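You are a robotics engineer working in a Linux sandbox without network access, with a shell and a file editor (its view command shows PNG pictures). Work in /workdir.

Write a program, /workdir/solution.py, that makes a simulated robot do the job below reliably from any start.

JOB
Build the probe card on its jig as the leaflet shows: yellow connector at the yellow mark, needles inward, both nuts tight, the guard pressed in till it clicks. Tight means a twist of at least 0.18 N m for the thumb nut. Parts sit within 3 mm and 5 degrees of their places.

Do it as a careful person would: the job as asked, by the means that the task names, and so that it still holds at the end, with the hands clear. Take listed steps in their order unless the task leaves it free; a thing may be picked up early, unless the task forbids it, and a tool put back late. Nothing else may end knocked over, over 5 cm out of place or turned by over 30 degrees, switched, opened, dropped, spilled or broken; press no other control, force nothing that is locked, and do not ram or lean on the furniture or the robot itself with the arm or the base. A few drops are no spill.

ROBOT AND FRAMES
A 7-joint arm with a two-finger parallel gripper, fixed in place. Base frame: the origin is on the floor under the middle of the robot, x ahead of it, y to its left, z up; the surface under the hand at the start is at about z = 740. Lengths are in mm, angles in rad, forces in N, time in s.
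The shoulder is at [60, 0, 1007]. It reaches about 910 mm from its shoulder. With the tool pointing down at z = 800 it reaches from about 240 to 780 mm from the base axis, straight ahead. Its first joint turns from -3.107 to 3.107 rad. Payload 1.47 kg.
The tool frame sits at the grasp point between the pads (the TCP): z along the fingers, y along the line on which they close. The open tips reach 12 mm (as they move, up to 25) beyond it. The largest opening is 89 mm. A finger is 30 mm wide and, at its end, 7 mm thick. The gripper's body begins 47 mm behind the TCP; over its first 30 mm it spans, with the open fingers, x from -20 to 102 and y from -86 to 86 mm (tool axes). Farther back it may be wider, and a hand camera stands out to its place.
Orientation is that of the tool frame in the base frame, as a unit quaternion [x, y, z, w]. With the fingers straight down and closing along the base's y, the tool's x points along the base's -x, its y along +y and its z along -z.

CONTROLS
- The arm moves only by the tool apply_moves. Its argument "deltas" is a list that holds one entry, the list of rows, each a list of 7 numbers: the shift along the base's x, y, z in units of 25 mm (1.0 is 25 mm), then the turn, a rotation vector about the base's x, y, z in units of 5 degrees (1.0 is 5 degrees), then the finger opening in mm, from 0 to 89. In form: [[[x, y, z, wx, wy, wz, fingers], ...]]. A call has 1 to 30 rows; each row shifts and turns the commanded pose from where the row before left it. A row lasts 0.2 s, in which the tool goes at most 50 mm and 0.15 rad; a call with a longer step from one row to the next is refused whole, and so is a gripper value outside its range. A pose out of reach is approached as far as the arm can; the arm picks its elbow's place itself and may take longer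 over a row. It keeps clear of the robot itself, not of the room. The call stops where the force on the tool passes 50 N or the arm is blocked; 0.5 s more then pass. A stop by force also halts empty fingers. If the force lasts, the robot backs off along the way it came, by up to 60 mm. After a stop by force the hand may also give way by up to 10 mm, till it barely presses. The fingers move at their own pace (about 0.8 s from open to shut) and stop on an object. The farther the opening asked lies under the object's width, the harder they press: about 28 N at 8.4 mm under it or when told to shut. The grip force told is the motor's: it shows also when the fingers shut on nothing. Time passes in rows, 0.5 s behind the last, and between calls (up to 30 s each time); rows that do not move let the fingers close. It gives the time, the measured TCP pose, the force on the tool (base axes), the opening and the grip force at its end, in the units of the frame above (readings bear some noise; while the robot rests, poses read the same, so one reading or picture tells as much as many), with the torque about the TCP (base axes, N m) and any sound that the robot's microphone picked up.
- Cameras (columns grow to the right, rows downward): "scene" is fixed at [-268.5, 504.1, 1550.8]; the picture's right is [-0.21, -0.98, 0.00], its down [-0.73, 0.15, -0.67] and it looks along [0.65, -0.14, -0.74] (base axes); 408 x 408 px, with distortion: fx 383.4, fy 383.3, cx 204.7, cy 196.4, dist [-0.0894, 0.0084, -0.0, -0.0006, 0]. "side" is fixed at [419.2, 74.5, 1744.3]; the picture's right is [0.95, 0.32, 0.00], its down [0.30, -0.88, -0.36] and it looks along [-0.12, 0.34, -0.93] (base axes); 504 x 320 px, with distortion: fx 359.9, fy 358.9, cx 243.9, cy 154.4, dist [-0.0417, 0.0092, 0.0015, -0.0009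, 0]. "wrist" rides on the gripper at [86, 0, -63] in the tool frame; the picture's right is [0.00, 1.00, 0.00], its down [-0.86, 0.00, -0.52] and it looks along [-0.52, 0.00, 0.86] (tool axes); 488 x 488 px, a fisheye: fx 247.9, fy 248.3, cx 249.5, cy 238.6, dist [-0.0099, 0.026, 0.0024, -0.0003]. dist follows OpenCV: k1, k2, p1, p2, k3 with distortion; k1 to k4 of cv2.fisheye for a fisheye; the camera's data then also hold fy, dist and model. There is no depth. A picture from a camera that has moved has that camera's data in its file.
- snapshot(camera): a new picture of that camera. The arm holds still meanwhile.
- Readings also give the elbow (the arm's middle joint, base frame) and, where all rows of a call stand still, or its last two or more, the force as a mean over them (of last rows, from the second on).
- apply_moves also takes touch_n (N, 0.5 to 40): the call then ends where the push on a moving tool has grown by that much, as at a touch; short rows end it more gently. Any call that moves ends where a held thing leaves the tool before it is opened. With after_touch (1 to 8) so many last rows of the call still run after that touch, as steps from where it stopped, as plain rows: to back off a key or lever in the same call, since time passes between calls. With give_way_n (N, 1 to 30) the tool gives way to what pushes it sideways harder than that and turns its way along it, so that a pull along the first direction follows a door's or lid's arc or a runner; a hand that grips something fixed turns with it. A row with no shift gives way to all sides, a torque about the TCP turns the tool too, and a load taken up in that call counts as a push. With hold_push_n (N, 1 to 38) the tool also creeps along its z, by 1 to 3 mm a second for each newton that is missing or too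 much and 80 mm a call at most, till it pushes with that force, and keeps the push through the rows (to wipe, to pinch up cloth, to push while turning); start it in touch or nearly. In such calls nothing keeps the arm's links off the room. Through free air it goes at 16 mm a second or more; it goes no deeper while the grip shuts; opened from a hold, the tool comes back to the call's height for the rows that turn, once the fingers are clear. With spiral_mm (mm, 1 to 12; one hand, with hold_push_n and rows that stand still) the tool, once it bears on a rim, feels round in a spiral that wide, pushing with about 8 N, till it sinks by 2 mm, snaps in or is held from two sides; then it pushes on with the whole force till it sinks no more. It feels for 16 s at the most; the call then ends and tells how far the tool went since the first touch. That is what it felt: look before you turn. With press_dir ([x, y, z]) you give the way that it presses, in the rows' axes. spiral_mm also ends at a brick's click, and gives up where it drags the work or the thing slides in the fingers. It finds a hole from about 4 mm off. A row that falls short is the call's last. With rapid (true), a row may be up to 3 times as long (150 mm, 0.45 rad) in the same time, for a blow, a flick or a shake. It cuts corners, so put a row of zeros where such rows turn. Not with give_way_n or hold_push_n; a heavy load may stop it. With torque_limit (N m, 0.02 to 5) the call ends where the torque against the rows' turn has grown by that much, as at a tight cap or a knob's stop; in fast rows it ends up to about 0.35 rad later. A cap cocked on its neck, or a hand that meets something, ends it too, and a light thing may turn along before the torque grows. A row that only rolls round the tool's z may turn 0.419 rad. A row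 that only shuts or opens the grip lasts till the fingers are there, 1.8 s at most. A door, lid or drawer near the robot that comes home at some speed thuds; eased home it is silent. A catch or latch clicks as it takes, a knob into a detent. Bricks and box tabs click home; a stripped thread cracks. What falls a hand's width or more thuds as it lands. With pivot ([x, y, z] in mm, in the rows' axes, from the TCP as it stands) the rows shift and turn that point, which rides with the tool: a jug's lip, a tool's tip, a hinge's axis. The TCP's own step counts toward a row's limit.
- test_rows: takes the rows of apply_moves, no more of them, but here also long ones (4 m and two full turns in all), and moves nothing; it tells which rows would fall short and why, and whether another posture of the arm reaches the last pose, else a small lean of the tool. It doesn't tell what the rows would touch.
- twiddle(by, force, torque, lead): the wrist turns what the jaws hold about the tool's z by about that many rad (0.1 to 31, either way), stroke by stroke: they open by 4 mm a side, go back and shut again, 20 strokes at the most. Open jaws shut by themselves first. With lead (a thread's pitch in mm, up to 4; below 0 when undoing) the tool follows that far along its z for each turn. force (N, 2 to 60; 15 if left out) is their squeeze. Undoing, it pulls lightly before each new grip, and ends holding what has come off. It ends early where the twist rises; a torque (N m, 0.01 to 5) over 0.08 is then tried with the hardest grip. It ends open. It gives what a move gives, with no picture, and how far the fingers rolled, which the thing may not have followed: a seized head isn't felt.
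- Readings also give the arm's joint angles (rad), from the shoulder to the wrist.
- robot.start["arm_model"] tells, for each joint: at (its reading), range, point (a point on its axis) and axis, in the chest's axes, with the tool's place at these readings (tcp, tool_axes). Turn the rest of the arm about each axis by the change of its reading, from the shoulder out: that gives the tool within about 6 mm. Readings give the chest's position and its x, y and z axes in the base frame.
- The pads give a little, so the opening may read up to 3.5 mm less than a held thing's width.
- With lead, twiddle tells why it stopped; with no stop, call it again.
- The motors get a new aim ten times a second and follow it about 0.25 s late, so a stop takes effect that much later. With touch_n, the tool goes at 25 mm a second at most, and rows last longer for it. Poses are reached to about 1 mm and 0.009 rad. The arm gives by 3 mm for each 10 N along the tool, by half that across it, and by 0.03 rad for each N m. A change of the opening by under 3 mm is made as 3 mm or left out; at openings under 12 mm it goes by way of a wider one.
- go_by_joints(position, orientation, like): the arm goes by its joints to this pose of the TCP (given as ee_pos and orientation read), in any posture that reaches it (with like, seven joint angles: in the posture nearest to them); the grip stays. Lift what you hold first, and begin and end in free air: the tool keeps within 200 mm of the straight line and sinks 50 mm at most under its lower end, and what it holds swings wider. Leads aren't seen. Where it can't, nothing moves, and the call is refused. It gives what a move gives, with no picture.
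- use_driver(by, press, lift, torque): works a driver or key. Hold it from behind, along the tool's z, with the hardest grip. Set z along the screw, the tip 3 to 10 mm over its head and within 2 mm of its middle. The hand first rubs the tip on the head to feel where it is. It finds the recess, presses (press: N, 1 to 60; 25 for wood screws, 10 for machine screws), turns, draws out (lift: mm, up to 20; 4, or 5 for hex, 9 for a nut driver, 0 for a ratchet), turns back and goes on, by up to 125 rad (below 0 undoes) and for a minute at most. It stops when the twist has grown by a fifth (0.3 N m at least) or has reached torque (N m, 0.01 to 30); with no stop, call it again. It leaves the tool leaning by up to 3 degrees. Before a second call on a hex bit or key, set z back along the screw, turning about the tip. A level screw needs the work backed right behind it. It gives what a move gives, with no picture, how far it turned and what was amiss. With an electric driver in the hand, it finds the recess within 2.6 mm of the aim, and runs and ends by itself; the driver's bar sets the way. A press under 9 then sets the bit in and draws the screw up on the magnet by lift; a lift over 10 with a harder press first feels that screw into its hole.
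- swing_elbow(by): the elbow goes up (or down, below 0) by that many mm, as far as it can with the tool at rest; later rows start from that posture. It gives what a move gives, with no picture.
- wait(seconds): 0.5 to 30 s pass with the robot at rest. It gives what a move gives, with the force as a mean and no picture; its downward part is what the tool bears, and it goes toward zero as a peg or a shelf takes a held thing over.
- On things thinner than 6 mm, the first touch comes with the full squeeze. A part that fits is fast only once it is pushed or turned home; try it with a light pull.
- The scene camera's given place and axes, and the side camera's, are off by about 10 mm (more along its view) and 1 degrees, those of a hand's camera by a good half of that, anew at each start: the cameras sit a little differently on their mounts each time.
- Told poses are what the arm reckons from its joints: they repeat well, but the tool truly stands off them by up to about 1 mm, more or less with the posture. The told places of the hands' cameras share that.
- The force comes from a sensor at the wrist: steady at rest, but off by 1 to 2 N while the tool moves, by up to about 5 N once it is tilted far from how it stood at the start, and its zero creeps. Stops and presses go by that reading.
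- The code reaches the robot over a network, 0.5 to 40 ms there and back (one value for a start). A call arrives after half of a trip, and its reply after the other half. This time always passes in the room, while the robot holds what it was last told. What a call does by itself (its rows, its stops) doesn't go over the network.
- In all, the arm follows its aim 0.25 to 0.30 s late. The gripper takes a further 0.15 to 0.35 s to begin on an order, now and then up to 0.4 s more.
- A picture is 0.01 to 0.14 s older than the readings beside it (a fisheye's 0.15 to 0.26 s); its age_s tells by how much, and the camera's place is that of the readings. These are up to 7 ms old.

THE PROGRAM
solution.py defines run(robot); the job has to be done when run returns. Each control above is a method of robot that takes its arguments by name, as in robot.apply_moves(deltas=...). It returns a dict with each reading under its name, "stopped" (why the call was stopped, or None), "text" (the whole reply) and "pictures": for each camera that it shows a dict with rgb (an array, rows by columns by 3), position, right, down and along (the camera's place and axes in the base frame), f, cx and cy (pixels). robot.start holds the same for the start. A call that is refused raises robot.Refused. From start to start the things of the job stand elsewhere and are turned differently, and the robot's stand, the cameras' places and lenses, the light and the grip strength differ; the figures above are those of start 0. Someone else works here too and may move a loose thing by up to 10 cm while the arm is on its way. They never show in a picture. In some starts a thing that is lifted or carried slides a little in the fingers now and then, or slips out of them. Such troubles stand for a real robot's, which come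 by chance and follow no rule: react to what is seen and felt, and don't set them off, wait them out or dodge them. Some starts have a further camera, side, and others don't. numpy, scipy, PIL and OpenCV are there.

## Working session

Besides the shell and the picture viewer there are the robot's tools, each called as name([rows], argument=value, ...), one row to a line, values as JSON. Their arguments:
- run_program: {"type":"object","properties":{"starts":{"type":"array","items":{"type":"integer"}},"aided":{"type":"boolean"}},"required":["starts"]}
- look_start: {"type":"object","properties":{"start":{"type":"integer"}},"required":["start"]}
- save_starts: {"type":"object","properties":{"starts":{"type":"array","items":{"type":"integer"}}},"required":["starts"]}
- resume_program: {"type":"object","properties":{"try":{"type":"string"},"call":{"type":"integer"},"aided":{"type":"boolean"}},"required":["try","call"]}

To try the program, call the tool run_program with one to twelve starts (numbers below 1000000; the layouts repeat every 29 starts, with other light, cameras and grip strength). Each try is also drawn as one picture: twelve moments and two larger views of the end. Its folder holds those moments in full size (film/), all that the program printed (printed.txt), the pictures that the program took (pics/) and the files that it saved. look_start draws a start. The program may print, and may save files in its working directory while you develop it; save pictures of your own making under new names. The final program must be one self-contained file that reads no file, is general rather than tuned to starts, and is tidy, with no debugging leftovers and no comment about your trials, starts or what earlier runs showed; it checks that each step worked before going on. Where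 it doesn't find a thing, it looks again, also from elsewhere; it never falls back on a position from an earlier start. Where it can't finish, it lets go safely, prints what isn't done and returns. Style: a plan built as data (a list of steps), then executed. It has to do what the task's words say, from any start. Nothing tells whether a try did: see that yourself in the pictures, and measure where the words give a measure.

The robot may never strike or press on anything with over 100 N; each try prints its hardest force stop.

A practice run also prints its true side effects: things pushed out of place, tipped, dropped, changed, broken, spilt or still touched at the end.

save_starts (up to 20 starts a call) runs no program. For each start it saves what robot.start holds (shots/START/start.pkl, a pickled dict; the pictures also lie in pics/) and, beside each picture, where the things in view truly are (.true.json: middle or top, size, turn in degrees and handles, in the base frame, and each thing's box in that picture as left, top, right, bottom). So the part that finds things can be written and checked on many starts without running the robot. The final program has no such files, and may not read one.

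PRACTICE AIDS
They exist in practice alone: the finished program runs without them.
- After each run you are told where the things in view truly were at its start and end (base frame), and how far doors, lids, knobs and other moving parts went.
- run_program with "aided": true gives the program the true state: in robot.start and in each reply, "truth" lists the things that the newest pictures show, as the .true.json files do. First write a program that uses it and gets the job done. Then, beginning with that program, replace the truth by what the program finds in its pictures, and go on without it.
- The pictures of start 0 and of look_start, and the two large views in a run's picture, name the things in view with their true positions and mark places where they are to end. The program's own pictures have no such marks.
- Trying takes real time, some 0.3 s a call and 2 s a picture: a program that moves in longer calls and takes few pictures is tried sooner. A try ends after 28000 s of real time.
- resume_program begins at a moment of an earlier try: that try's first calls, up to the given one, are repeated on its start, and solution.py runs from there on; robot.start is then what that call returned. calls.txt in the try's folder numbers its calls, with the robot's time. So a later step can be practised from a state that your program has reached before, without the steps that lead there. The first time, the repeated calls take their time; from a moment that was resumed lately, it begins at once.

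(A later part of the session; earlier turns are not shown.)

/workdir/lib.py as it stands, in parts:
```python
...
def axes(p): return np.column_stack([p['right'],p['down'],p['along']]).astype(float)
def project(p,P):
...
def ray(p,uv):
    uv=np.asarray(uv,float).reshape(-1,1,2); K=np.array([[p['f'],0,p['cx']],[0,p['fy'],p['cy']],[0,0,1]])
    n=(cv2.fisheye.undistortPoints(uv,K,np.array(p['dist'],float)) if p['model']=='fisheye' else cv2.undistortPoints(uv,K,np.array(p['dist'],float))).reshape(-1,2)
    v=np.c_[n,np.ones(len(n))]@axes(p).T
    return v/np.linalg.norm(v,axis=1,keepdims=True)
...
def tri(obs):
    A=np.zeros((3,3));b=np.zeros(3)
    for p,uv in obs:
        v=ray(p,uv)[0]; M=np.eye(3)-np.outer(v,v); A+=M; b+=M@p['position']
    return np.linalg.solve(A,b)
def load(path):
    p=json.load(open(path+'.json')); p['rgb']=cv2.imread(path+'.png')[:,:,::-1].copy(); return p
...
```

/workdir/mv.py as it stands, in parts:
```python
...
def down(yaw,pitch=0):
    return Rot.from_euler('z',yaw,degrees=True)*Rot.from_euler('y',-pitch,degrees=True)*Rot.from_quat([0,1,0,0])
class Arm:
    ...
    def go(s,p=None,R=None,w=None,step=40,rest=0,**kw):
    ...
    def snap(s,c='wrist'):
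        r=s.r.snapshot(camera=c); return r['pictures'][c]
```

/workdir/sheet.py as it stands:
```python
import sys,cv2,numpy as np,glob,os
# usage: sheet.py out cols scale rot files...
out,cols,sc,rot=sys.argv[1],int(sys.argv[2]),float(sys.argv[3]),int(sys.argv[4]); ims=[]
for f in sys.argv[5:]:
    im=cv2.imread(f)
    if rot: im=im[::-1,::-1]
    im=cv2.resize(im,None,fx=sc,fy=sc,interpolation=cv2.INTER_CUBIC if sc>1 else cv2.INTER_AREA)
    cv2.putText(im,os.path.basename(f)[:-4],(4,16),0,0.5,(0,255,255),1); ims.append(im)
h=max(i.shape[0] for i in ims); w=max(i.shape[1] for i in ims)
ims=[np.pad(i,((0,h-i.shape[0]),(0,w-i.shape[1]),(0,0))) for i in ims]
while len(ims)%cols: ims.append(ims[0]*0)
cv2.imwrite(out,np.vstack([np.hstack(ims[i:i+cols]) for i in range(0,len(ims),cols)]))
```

View /workdir/tmp/a.png

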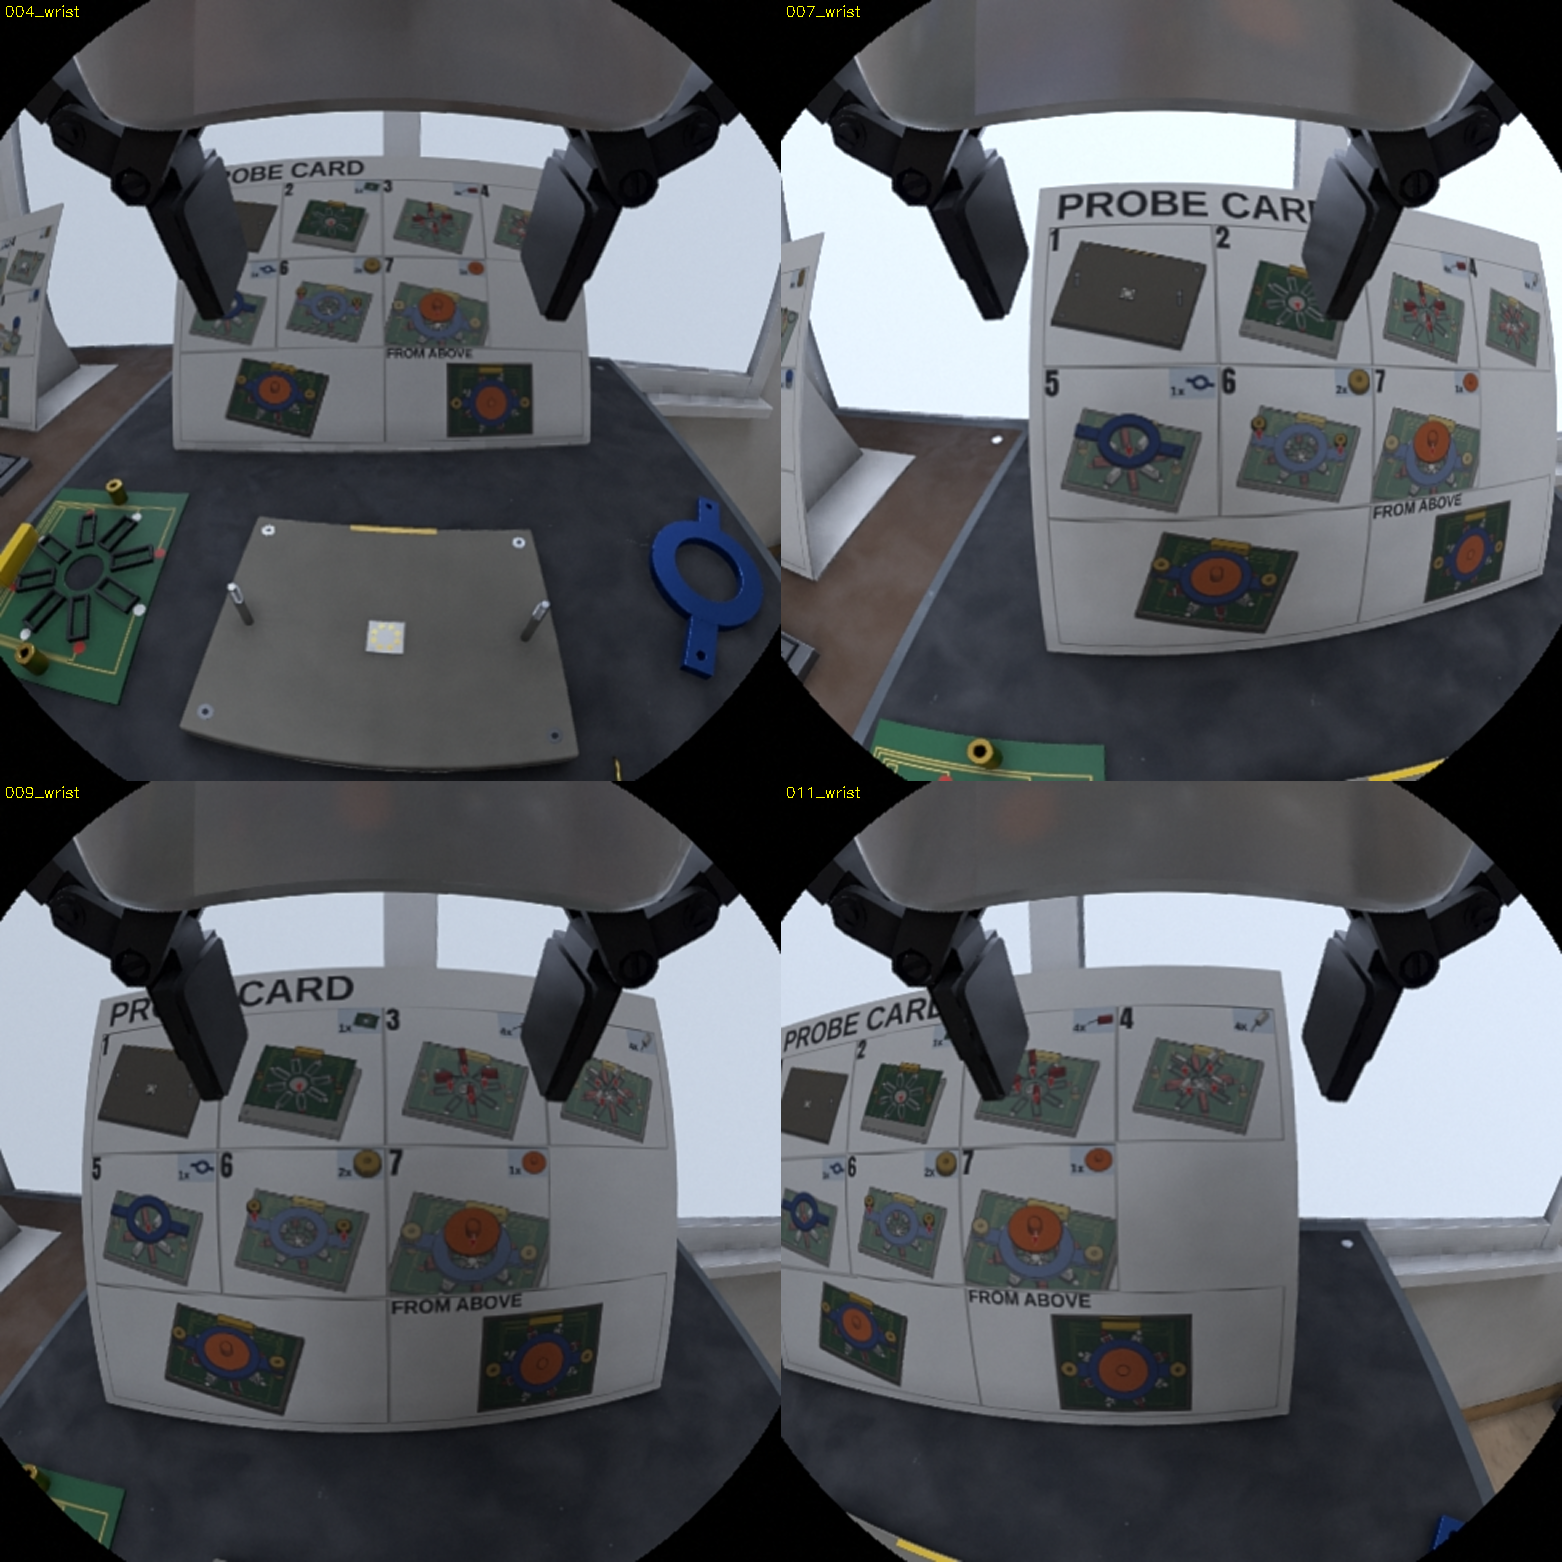

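View /workdir/tmp/b.png

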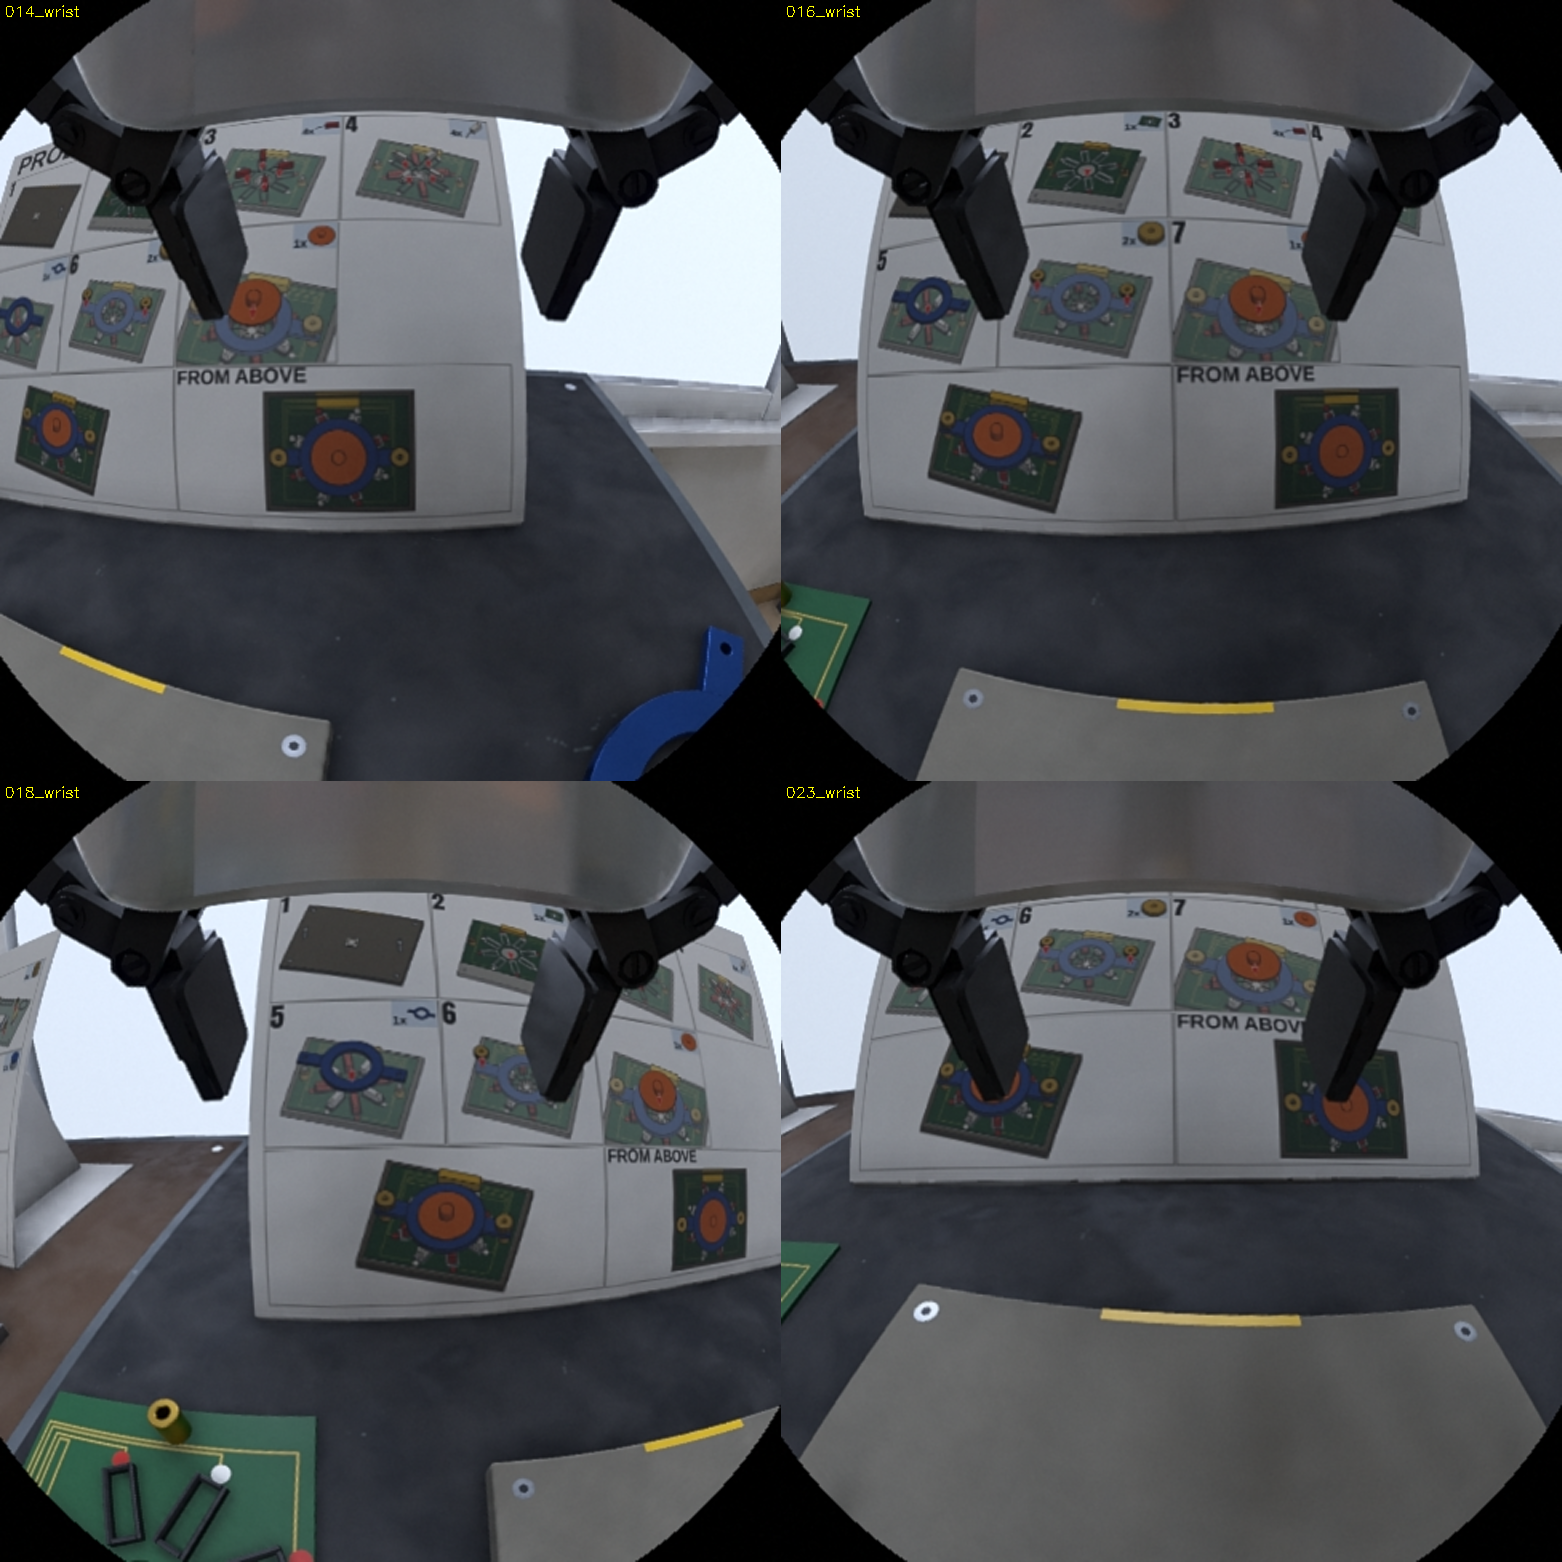

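```bash
cd /workdir; P=runs/004_start0/pics; python3 sheet.py tmp/a.png 2 1.6 1 $P/027_wrist.png $P/030_wrist.png $P/033_wrist.png $P/035_wrist.png;  python3 sheet.py tmp/b.png 2 1.6 1 $P/041_wrist.png $P/047_wrist.png $P/058_wrist.png $P/064_wrist.png
```

```text
(no output)
```

View /workdir/tmp/a.png

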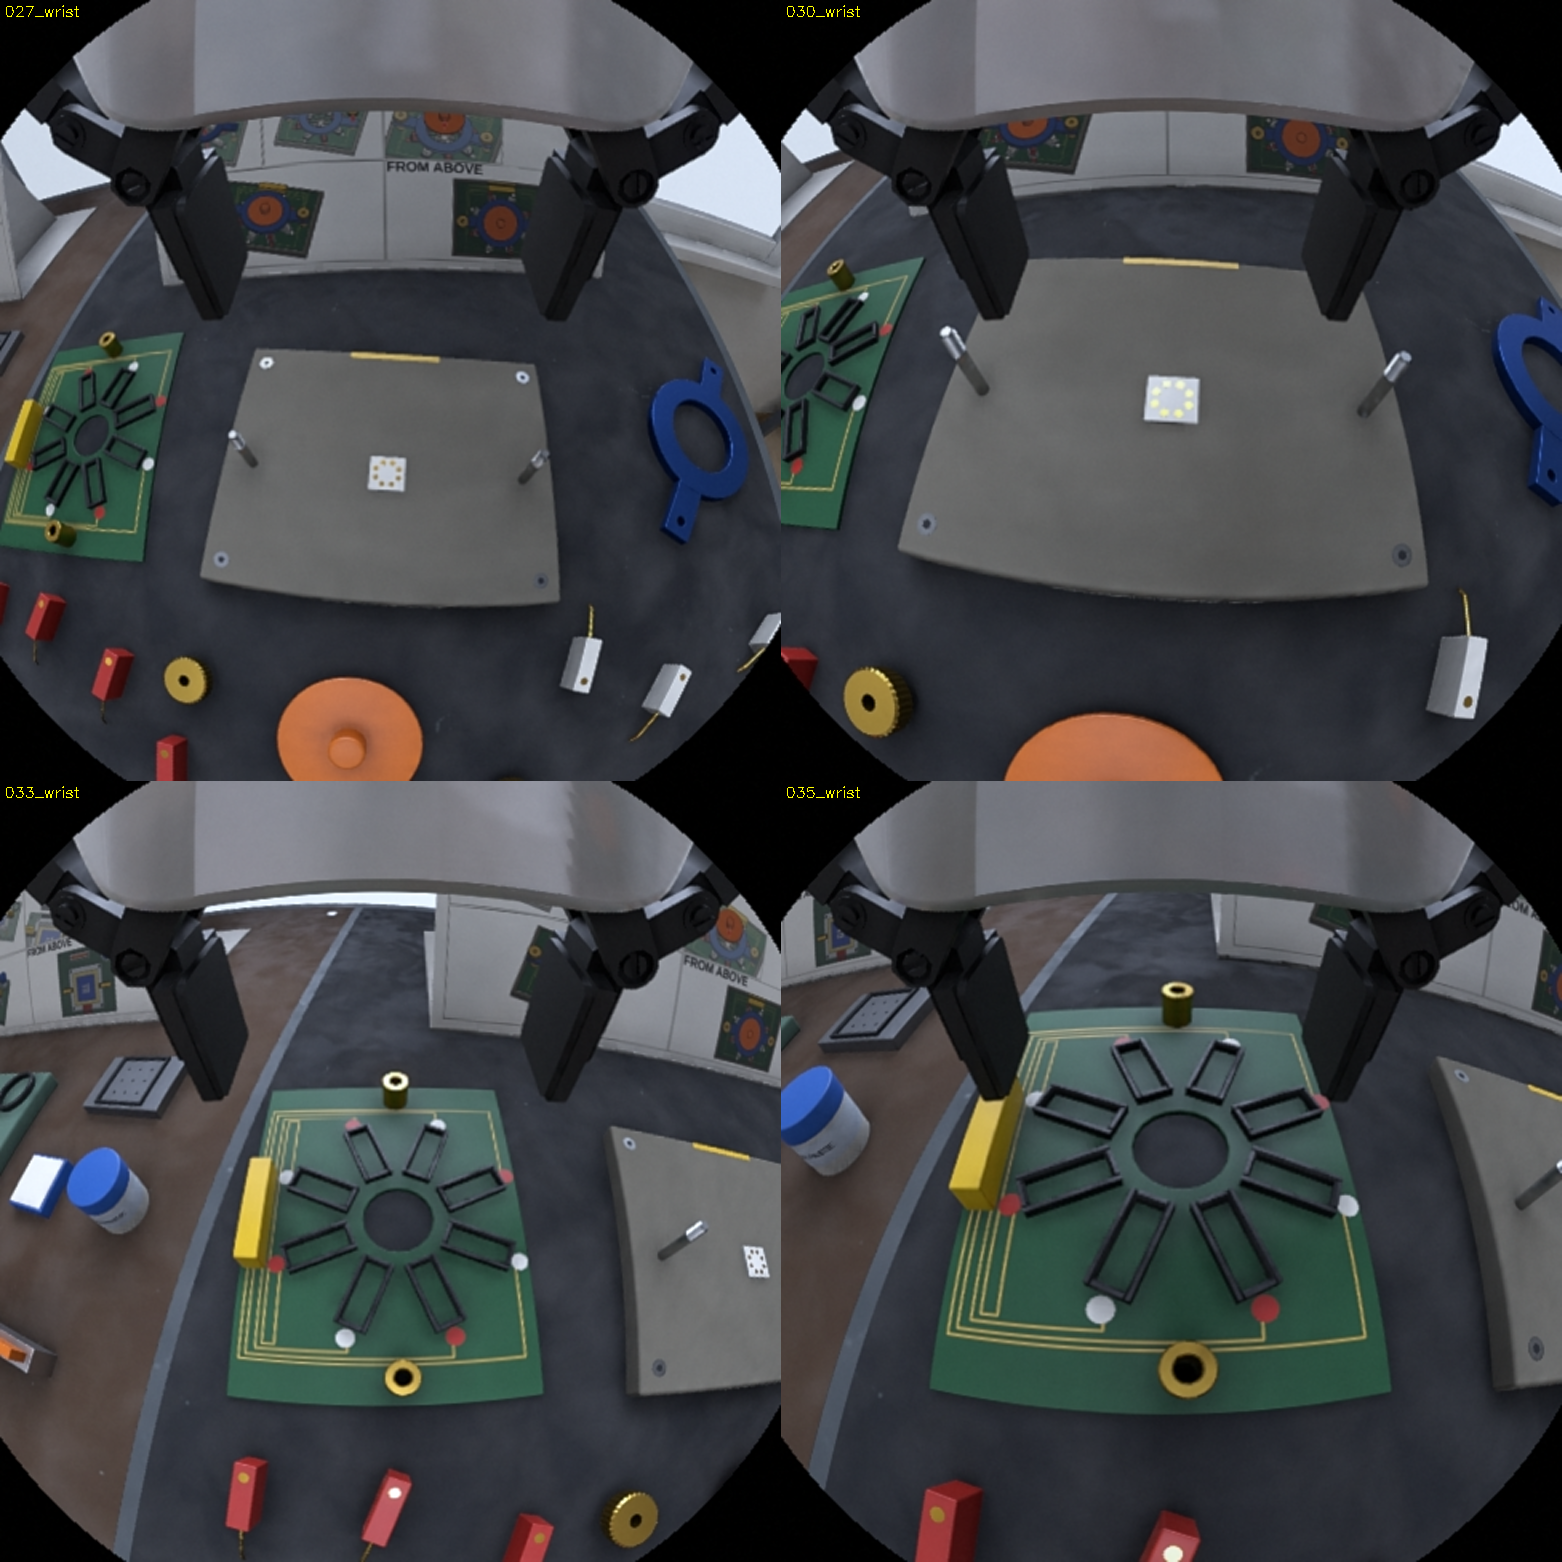

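View /workdir/tmp/b.png

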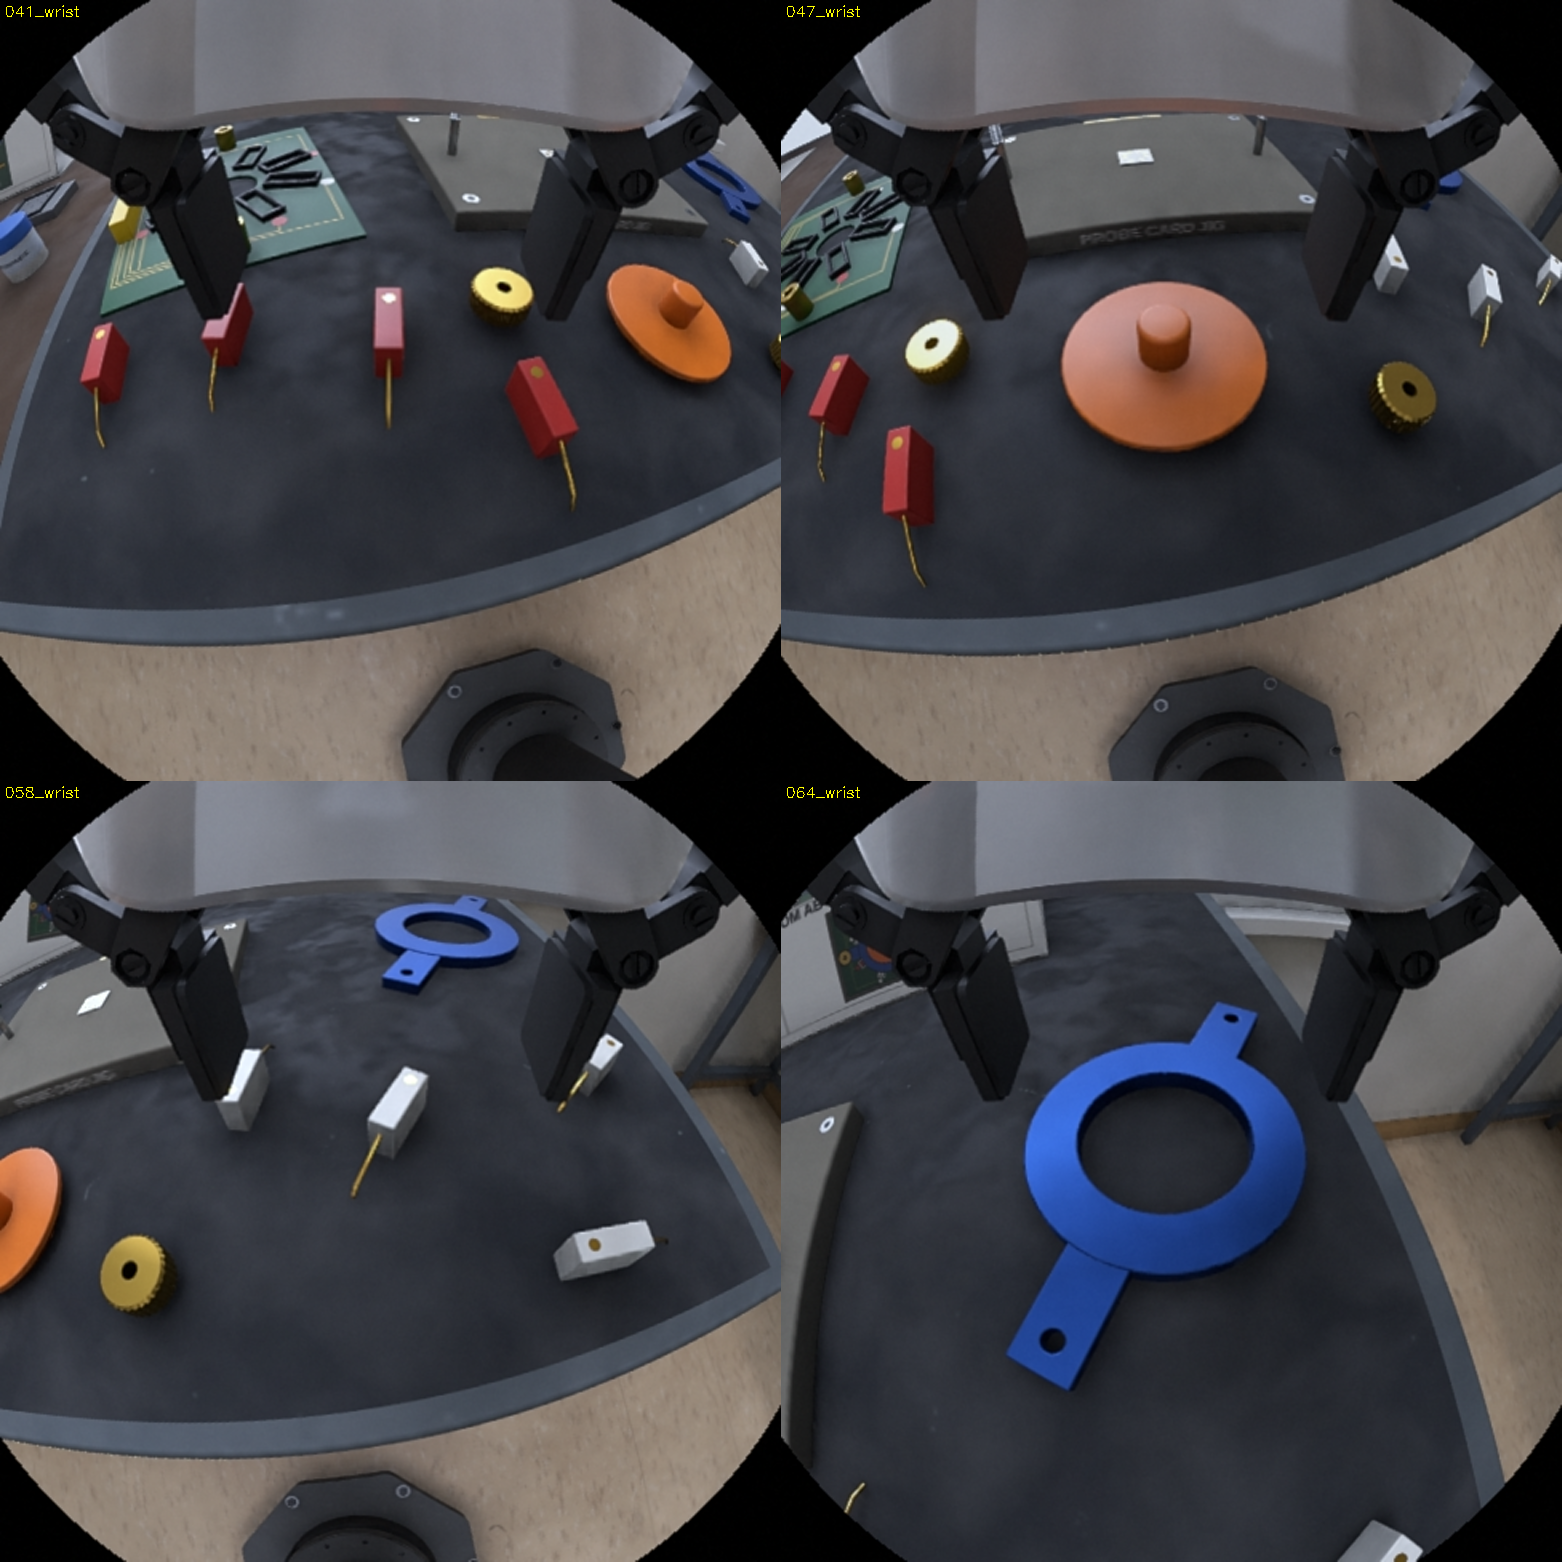

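```bash
cd /workdir; cat > ba.py <<'E'
from lib import *
import glob,sys
from scipy.optimize import least_squares
from scipy.sparse import lil_matrix
def adj(p,x):
    q=dict(p); A=axes(p); q['position']=np.array(p['position'])+A@x[:3]; B=A@Rot.from_rotvec(x[3:6]/100).as_matrix()
    q['right'],q['down'],q['along']=B.T; return q
def run(files,c=(400,450)):
    ps=[load(f) for f in files]; sift=cv2.SIFT_create(contrastThreshold=0.015,enable_precise_upscale=True); F=[]
    for p in ps:
        g=cv2.cvtColor(p['rgb'],cv2.COLOR_RGB2GRAY); m=np.zeros(g.shape,np.uint8); cv2.circle(m,(249,239),262,255,-1); m[395:]=0; m[280:,:170]=0; m[280:,325:]=0
        k,d=sift.detectAndCompute(g,m); uv=np.array([a.pt for a in k]); F.append((uv,d,ray(p,uv)))
    M=[]
    for i in range(len(ps)):
        for j in range(i):
            if np.linalg.norm(np.array(ps[i]['position'])-ps[j]['position'])>300: continue
            for a,b in cv2.BFMatcher().knnMatch(F[i][1],F[j][1],k=2):
                if a.distance<0.7*b.distance:
                    X=tri([(ps[i],F[i][0][a.queryIdx]),(ps[j],F[j][0][a.trainIdx])])
                    if np.linalg.norm(project(ps[i],X)-F[i][0][a.queryIdx])<6 and 700<X[2]<1100: M.append((i,j,a.queryIdx,a.trainIdx))
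    print(len(M)); return ps,F,np.array(M)
if __name__=='__main__':
    files=[f[:-4] for f in sorted(glob.glob('runs/004_start0/pics/*wrist.png'))]
    ps,F,M=run(files)
    loc=[F[i][2]@axes(ps[i]) for i in range(len(ps))]
    a=np.array([loc[i][k] for i,j,k,l in M]); b=np.array([loc[j][l] for i,j,k,l in M])
    def res(x):
        qs=[adj(p,x[:6]+(x[6+6*i:12+6*i] if len(x)>6 else 0)) for i,p in enumerate(ps)]
        A=np.array([axes(q) for q in qs]); O=np.array([q['position'] for q in qs])
        u=np.einsum('nij,nj->ni',A[M[:,0]],a); v=np.einsum('nij,nj->ni',A[M[:,1]],b); t=O[M[:,0]]-O[M[:,1]]; t/=np.linalg.norm(t,axis=1,keepdims=True)
        e=np.sum(t*np.cross(u,v),1)/np.sqrt(np.sum(np.cross(t,u)**2,1)+np.sum(np.cross(t,v)**2,1))*248
        return np.r_[e,x[:3]/30,x[3:6]/5,(x[6:].reshape(-1,6)/[1,1,1,.3,.3,.3]).ravel()]
    r=least_squares(res,np.zeros(6),loss='cauchy',f_scale=.5); print(r.x,np.median(np.abs(r.fun)),np.median(np.abs(res(np.zeros(6)))))
    r=least_squares(res,np.r_[r.x,np.zeros(6*len(ps))],loss='cauchy',f_scale=.5,max_nfev=30); print(r.x.reshape(-1,6),np.median(np.abs(r.fun)))
    pickle.dump({f[-9:-6]:adj(p,r.x[:6]+r.x[6+6*i:12+6*i]) for i,(f,p) in enumerate(zip(files,ps))},open('tmp/cal0.pkl','wb'))
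E
time python3 ba.py
```

```text
3416
[ 10.75   5.31 -11.05   1.59  -0.14  -0.59] 0.8279401575983448 1.094847436706329
[[ 1.47  1.37 -4.59 -0.84  0.49 -0.22]
 [ 0.09  0.04 -0.43 -0.    0.17  0.13]
 [-0.06  0.06  1.16  0.14 -0.02  0.03]
 [-0.49  2.3   0.05  2.47 -0.24 -0.13]
 [-0.47  0.22  0.15 -0.01 -0.16 -0.06]
 [-0.42  0.04 -0.42 -0.46 -0.01  0.01]
 [-1.12 -0.19  0.07  0.05 -0.2  -0.05]
 [ 0.84  1.97 -0.13 -0.06  0.02  0.02]
 [ 0.62 -0.23  0.05 -0.03  0.05  0.03]
 [ 0.3  -0.97  0.04  0.11  0.1   0.  ]
 [ 0.84  0.78 -0.88 -0.43  0.1  -0.01]
 [ 0.65  0.05  0.12  0.09  0.05 -0.09]
 [-1.02 -0.16  0.1   0.24  0.02  0.08]
 [-0.72 -0.04 -0.42 -0.13  0.02 -0.01]
 [ 0.15  0.07  0.1   0.38 -0.06  0.02]
 [ 0.55 -0.63  0.14  0.68  0.06 -0.02]
 [-0.    0.14 -0.45 -0.04 -0.02  0.02]
 [ 0.19  0.48  0.08 -0.09  0.02  0.21]
 [-0.14 -0.73 -0.15  0.03  0.02 -0.04]
 [-0.03  0.23  0.24  0.01  0.    0.  ]
 [-0.31 -0.02  0.7   0.02 -0.06 -0.  ]
 [ 0.13 -0.04 -0.12 -0.05 -0.24  0.18]
 [-0.36  0.33 -0.26 -0.06 -0.04 -0.42]
 [ 0.09 -0.02  0.25  0.    0.08  0.03]
 [-0.15 -0.23  0.19  0.02 -0.02  0.03]
 [ 1.01 -0.38  0.05  0.   -0.03 -0.15]
 [-0.02  0.04 -0.09 -0.05  0.01 -0.04]] 0.17490230194983755
real	0m9.892s
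user	0m14.832s
sys	0m0.409s
```

```bash
cd /workdir; cat mv.py > solution.py; cat >> solution.py <<'E'
def run(robot):
    a=Arm(robot)
    J=np.array([405,468,0.]); Z=np.array([0,0,1.]); B=np.array([244,630,0.])
    a.go(J+Z*900,down(20)); a.snap(); r=robot.wait(seconds=0.5); print(r['ee_pos'],r['orientation']); a.snap(); r=robot.wait(seconds=2); print(r['ee_pos'],r['orientation']); a.snap()
    print('repeat')
    for i in range(6): a.go(J+Z*860,down(20))
    print('zero rows')
    for i in range(3):
        r=robot.apply_moves(deltas=[[[0,0,0,0,0,0,89]]]); print(r['ee_pos'],r['orientation'])
    print('tiny steps')
    for i in range(8):
        r=robot.apply_moves(deltas=[[[0.2/25,0,0,0,0,0,89]]]); print(r['ee_pos'],r['orientation'])
    for i in range(6):
        r=robot.apply_moves(deltas=[[[0,0,-2/25,0,0,0,89]]]); print(r['ee_pos'],r['orientation'])
    for i in range(6):
        r=robot.apply_moves(deltas=[[[0,0,0,0,0,0.1/5,89]]]); print(r['ee_pos'],r['orientation'])
    a.last=r
    for y,z in ((20,820),(-40,850),(-100,820),(-160,850),(-220,820),(-280,850)):
        a.go(J+Z*z,down(y),rest=3); a.snap()
    a.go(J+Z*900,down(-200))
    for y,z in ((-260,800),(-216,850),(-126,800),(-80,850),(-36,800),(10,850),(45,800)):
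        a.go(B+Z*z,down(y),rest=3); a.snap()
    d=lambda y:np.array([np.cos(np.radians(y)),np.sin(np.radians(y)),0])
    a.go(B+Z*785+d(45)*60,down(45),rest=3); a.snap()
    a.go(B+Z*785+d(45)*0,down(45),rest=3); a.snap()
    a.go(B+Z*850,down(45))
    a.go(J+Z*850,down(20))
    for w in (60,40,20,10,0):
        a.go(w=w,rest=6); a.snap()
E
```

```text
(no output)
```

run_program(starts=[0], aided=true)

```text
start 0: the program ran to its end; ended at 83 s after 78 calls; force stops 0; side effects: none; picture: runs/005_start0/film.png
truly, at the start (base frame, mm): probe board middle [244.0, 630.0, 751.0], turned 54.0 degrees; red probe middle [186.0, 457.0, 749.0], turned 35.0 degrees; white probe middle [416.0, 307.0, 749.0], turned -152.0 degrees; red probe middle [191.0, 393.0, 749.0], turned 49.0 degrees; white probe middle [430.0, 145.0, 749.0], turned 131.0 degrees; red probe middle [154.0, 513.0, 749.0], turned 33.0 degrees; white probe middle [419.0, 240.0, 749.0], turned 8.0 degrees; red probe middle [110.0, 547.0, 749.0], turned 48.0 degrees; white probe middle [502.0, 185.0, 749.0], turned -11.0 degrees; clamp ring middle [603.0, 313.0, 744.0], turned -169.0 degrees; thumb nut middle [239.0, 436.0, 747.0], turned 79.0 degrees; thumb nut middle [326.0, 275.0, 747.0], turned 169.0 degrees; needle guard middle [290.0, 359.0, 753.0], turned 116.0 degrees
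truly, at the end (base frame, mm): probe board middle [244.0, 630.0, 751.0], turned 54.0 degrees; red probe middle [186.0, 457.0, 749.0], turned 35.0 degrees; white probe middle [416.0, 307.0, 749.0], turned -152.0 degrees; red probe middle [191.0, 393.0, 749.0], turned 49.0 degrees; white probe middle [430.0, 145.0, 749.0], turned 131.0 degrees; red probe middle [154.0, 513.0, 749.0], turned 33.0 degrees; white probe middle [419.0, 240.0, 749.0], turned 8.0 degrees; red probe middle [110.0, 547.0, 749.0], turned 48.0 degrees; white probe middle [502.0, 185.0, 749.0], turned -11.0 degrees; clamp ring middle [603.0, 313.0, 744.0], turned -169.0 degrees; thumb nut middle [239.0, 436.0, 747.0], turned 79.0 degrees; thumb nut middle [326.0, 275.0, 747.0], turned 169.0 degrees; needle guard middle [290.0, 359.0, 753.0], turned 116.0 degrees; probe card leaflet middle [588.0, 676.0, 873.0], turned -39.0 degrees; paste pot middle [120.0, 728.0, 758.0], turned -45.0 degrees
] rot err [-0.32  0.17  0.04] w 88.8 F [0.2, 0.1, -0.1] q [1.745, 0.703, -1.061, 1.635, 0.656, 1.194, 0.883]
go [244. 630. 800.] -> [244.4 629.5 799.6] rot err [ 0.18 -0.15 -0.14] w 88.8 F [0.2, 0.2, 0.0] q [1.878, 1.114, -1.016, 1.26, 0.935, 1.255, 2.25]
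go [244. 630. 850.] -> [243.1 630.  850.7] rot err [-0.32 -0.26  0.11] w 88.8 F [0.1, 0.1, -0.2] q [1.852, 0.997, -0.965, 1.244, 0.808, 1.286, 1.534]
go [244. 630. 800.] -> [244.6 630.4 800.2] rot err [0.   0.   0.15] w 88.8 F [0.1, -0.1, 0.0] q [1.731, 0.96, -0.696, 1.288, 0.627, 1.112, 0.037]
go [244. 630. 850.] -> [243.8 629.4 849.3] rot err [-0.15 -0.18 -0.3 ] w 88.8 F [0.3, 0.0, -0.1] q [1.667, 0.843, -0.592, 1.274, 0.475, 1.159, -0.705]
go [244. 630. 800.] -> [243.5 630.  800.7] rot err [0.   0.   0.36] w 88.8 F [0.2, 0.2, 0.0] q [1.581, 0.873, -0.436, 1.311, 0.386, 1.04, -1.422]
go [244. 630. 850.] -> [244.8 630.2 849.9] rot err [-0.35  0.08 -0.21] w 88.8 F [0.1, 0.2, -0.1] q [1.489, 0.78, -0.305, 1.285, 0.241, 1.107, -2.159]
go [244. 630. 800.] -> [243.1 630.2 799.3] rot err [ 0.3  -0.12 -0.03] w 88.8 F [0.0, -0.1, 0.0] q [1.421, 0.84, -0.195, 1.307, 0.173, 1.016, -2.73]
go [286.43 672.43 785.  ] -> [286.8 672.1 785.7] rot err [-0.04  0.11  0.08] w 88.8 F [0.2, 0.2, 0.1] q [1.321, 1.122, -0.171, 0.836, 0.164, 1.19, -2.74]
go [244. 630. 785.] -> [244.8 629.8 784.5] rot err [-0.04  0.11 -0.03] w 88.8 F [0.4, 0.1, 0.0] q [1.403, 0.853, -0.169, 1.33, 0.152, 0.97, -2.721]
go [244. 630. 850.] -> [243.5 630.5 849.4] rot err [-0.04  0.11 -0.03] w 88.8 F [0.1, 0.1, -0.1] q [1.419, 0.77, -0.197, 1.281, 0.152, 1.103, -2.717]
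go [405. 468. 850.] -> [405.2 467.6 850.4] rot err [-0.09 -0.13 -0.28] w 88.8 F [0.3, -0.1, 0.0] q [1.215, 0.515, -0.332, 1.717, 0.204, 0.942, -2.691]
go [405.2 467.6 850.4] -> [405.2 467.6 850.4] rot err [0. 0. 0.] w 59.9 F [0.2, 0.0, 0.0] q [1.215, 0.515, -0.332, 1.717, 0.204, 0.942, -2.691]
go [405.2 467.6 850.4] -> [405.2 467.6 850.4] rot err [-0.11 -0.02  0.  ] w 40.0 F [0.2, -0.1, -0.1] q [1.215, 0.515, -0.332, 1.717, 0.204, 0.942, -2.691]
go [405.2 467.6 850.4] -> [405.3 467.6 850.4] rot err [ 0.11  0.02 -0.  ] w 20.0 F [0.1, -0.1, 0.0] q [1.215, 0.515, -0.332, 1.717, 0.204, 0.942, -2.691]
go [405.3 467.6 850.4] -> [405.3 467.6 850.4] rot err [-0.11 -0.02  0.  ] w 10.0 F [0.3, 0.1, -0.1] q [1.215, 0.515, -0.332, 1.717, 0.204, 0.942, -2.691]
go [405.3 467.6 850.4] -> [404.1 467.6 850.4] rot err [0. 0. 0.] w 0.0 F [0.2, 0.0, 0.0] q [1.216, 0.515, -0.332, 1.721, 0.204, 0.941, -2.69]
```

```bash
cd /workdir; head -45 runs/005_start0/printed.txt; ls runs/005_start0/pics/*wrist.png | xargs -n1 basename | tr '\n' ' '; python3 - <<'E'
from lib import *
import glob
f=[x[:-4] for x in sorted(glob.glob('runs/005_start0/pics/*wrist.png'))]
P=[load(x) for x in f[1:4]]
g=[cv2.cvtColor(p['rgb'],cv2.COLOR_RGB2GRAY) for p in P]
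k=cv2.goodFeaturesToTrack(g[2][20:280],60,0.02,8)+np.float32([0,20])
for i in (0,1):
    k2,_,_=cv2.calcOpticalFlowPyrLK(g[2],g[i],k,None); print(np.median(k2-k,axis=0),P[i]['position'],P[2]['position'],P[i]['age_s'])
E
```

```text
go [405. 468. 900.] -> [406.5 468.  901. ] rot err [ 0.04 -0.23  0.19] w 88.8 F [0.2, 0.0, 0.1] q [1.211, 0.457, -0.335, 1.649, 0.169, 1.066, -2.662]
[405.6, 467.8, 900.5] [-0.172, 0.985, 0.001, -0.002]
[405.6, 467.8, 900.5] [-0.172, 0.985, 0.001, -0.002]
repeat
go [405. 468. 860.] -> [403.7 467.8 860. ] rot err [-0.06  0.34  0.08] w 88.8 F [0.1, 0.2, 0.3] q [1.204, 0.494, -0.312, 1.717, 0.175, 0.955, -2.662]
go [405. 468. 860.] -> [405.2 468.  859.6] rot err [-0.07 -0.25 -0.39] w 88.8 F [0.1, 0.1, 0.0] q [1.194, 0.501, -0.307, 1.707, 0.182, 0.963, -2.679]
go [405. 468. 860.] -> [404.9 468.1 859.6] rot err [0.07 0.25 0.19] w 88.8 F [0.2, -0.1, 0.0] q [1.201, 0.499, -0.311, 1.712, 0.175, 0.956, -2.663]
go [405. 468. 860.] -> [405.6 468.2 860.7] rot err [-0.09 -0.13  0.19] w 88.8 F [0.2, 0.0, -0.1] q [1.194, 0.499, -0.307, 1.705, 0.182, 0.965, -2.67]
go [405. 468. 860.] -> [403.8 468.3 859.3] rot err [ 0.07  0.25 -0.39] w 88.8 F [0.1, -0.2, -0.1] q [1.201, 0.497, -0.307, 1.714, 0.173, 0.955, -2.67]
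go [405. 468. 860.] -> [405.3 468.1 860.6] rot err [-0.07 -0.25  0.19] w 88.8 F [0.1, 0.0, 0.1] q [1.192, 0.499, -0.305, 1.705, 0.182, 0.965, -2.67]
zero rows
[405.2, 468.0, 860.4] [-0.173, 0.985, 0.001, -0.002]
[405.2, 468.0, 860.5] [-0.172, 0.985, 0.001, -0.002]
[405.2, 468.0, 860.5] [-0.173, 0.985, 0.001, -0.002]
tiny steps
[406.1, 467.8, 860.5] [-0.172, 0.985, 0.001, -0.002]
[406.0, 467.8, 860.5] [-0.172, 0.985, 0.001, -0.002]
[406.0, 467.8, 860.6] [-0.172, 0.985, 0.001, -0.002]
[406.0, 467.8, 860.5] [-0.172, 0.985, 0.001, -0.002]
[406.0, 467.8, 860.5] [-0.172, 0.985, 0.001, -0.002]
[407.2, 467.7, 860.6] [-0.172, 0.985, 0.001, -0.002]
[407.1, 467.7, 860.5] [-0.172, 0.985, 0.001, -0.002]
[407.1, 467.7, 860.5] [-0.172, 0.985, 0.001, -0.002]
[407.0, 467.7, 858.4] [-0.172, 0.985, 0.001, -0.002]
[407.1, 467.7, 856.0] [-0.172, 0.985, 0.001, -0.002]
[407.0, 467.4, 854.1] [-0.172, 0.985, 0.001, -0.002]
[406.9, 467.4, 851.8] [-0.172, 0.985, 0.001, -0.002]
[407.1, 467.6, 849.8] [-0.173, 0.985, 0.001, -0.002]
[407.1, 467.6, 847.9] [-0.173, 0.985, 0.001, -0.002]
[407.2, 467.7, 848.1] [-0.172, 0.985, 0.001, -0.002]
[407.3, 467.7, 848.1] [-0.172, 0.985, 0.001, -0.002]
[407.2, 467.7, 848.1] [-0.173, 0.985, 0.001, -0.002]
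[407.2, 467.7, 848.1] [-0.177, 0.984, 0.0, -0.002]
[407.3, 467.7, 848.2] [-0.176, 0.984, 0.0, -0.002]
[407.3, 467.7, 848.1] [-0.176, 0.984, 0.0, -0.002]
go [405. 468. 820.] -> [404.6 467.5 820.4] rot err [-0.02  0.11  0.08] w 88.8 F [0.0, 0.0, -0.2] q [1.21, 0.559, -0.318, 1.744, 0.218, 0.871, -2.693]
go [405. 468. 850.] -> [404.6 469.1 849.8] rot err [-0.03  0.25 -0.38] w 88.8 F [0.1, 0.1, -0.1] q [1.374, 0.553, -0.518, 1.712, 0.319, 0.958, -1.716]
go [405. 468. 820.] -> [405.  467.8 819.9] rot err [-0.24  0.1   0.3 ] w 88.8 F [0.2, 0.0, 0.1] q [1.496, 0.651, -0.67, 1.73, 0.489, 0.93, -0.764]
go [405. 468. 850.] -> [404.8 467.6 850.4] rot err [-0.43 -0.19 -0.15] w 88.8 F [0.2, 0.2, -0.1] q [1.656, 0.7, -0.902, 1.695, 0.625, 1.056, 0.194]
go [405. 468. 820.] -> [404.9 467.9 819.7] rot err [ 0.07 -0.15  0.13] w 88.8 F [0.3, 0.0, 0.1] q [1.726, 0.845, -1.014, 1.689, 0.805, 1.086, 1.152]
go [405. 468. 850.] -> [404.6 467.4 850.3] rot err [-0.19 -0.31 -0.02] w 88.8 F [0.3, 0.4, 0.0] q [1.815, 0.92, -1.201, 1.66, 0.913, 1.227, 2.145]
go [405. 468. 900.] -> [404.7 468.8 900.7] rot err [-0.32  0.17  0.04] w 88.8 F [0.2, 0.1, -0.1] q [1.745, 0.703, -1.061, 1.635, 0.656, 1.194, 0.883]
go [244. 630. 800.] -> [244.4 629.5 799.6] rot err [ 0.18 -0.15 -0.14] w 88.8 F [0.2, 0.2, 0.0] q [1.878, 1.114, -1.016, 1.26, 0.935, 1.255, 2.25]
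go [244. 630. 850.] -> [243.1 630.  850.7] rot err [-0.32 -0.26  0.11] w 88.8 F [0.1, 0.1, -0.2] q [1.852, 0.997, -0.965, 1.244, 0.808, 1.286, 1.534]
go [244. 630. 800.] -> [244.6 630.4 800.2] rot err [0.   0.   0.15] w 88.8 F [0.1, -0.1, 0.0] q [1.731, 0.96, -0.696, 1.288, 0.627, 1.112, 0.037]
000_wrist.png 002_wrist.png 004_wrist.png 007_wrist.png 042_wrist.png 044_wrist.png 047_wrist.png 049_wrist.png 052_wrist.png 054_wrist.png 058_wrist.png 061_wrist.png 063_wrist.png 066_wrist.png 068_wrist.png 070_wrist.png 073_wrist.png 075_wrist.png 077_wrist.png 082_wrist.png 084_wrist.png 087_wrist.png 089_wrist.png 091_wrist.png [[2.26 2.29]] [325.7, 438.0, 964.8] [324.8, 437.5, 964.6] 0.216
[[-0.02 -0.02]] [324.8, 437.5, 964.6] [324.8, 437.5, 964.6] 0.214
```

```bash
cd /workdir; cat mv.py > solution.py; cat >> solution.py <<'E'
def run(robot):
    rng=np.random.default_rng(0)
    cp=np.array(robot.start['ee_pos']); cR=Rot.from_quat(robot.start['orientation']); log=[]
    def step(tag,d,rv=(0,0,0),n=1,rest=3,**kw):
        nonlocal cp,cR
        d=np.array(d,float); rv=np.array(rv,float)
        rows=[[float(x) for x in list(d/n/25)+list(rv/n/5)+[89]]]*n+[[0,0,0,0,0,0,89]]*rest
        r=robot.apply_moves(deltas=[rows],**kw); cp=cp+d; cR=Rot.from_rotvec(np.radians(rv))*cR
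        e=np.array(r['ee_pos'])-cp; er=np.degrees((Rot.from_quat(r['orientation'])*cR.inv()).as_rotvec())
        print(tag,d,rv,'| err',e,er,'| pos',r['ee_pos'],r['joint angles'],r['time'])
    step('far',np.array([405,468,880])-cp,(0,0,-60),n=10)
    for i in range(8): step('big',rng.uniform(-15,15,3),rng.uniform(-3,3,3),n=2)
    for i in range(8): step('bigT',rng.uniform(-15,15,3),n=2)
    for i in range(8): step('bigT1',rng.uniform(-15,15,3),n=1)
    for i in range(12): step('z+small',list(rng.uniform(-.6,.6,2))+[3*(-1)**i])
    for i in range(12): step('x',[0.25,0,0])
    for i in range(12): step('y',[0,0.25,0])
    for i in range(12): step('z',[0,0,0.25])
    for i in range(8): step('rx',[0,0,0],[0.2,0,0])
    for i in range(8): step('rz',[0,0,0],[0,0,0.2])
    for i in range(8): step('2mm',[2.3*(-1)**i+0.2,2.1*(-1)**i+0.15,0])
    for i in range(6): step('slow',[0,0,6*(-1)**i],n=12)
    for i in range(6): step('touch',[0.3,0,6*(-1)**i],n=1,touch_n=5)
E
```

```text
(no output)
```

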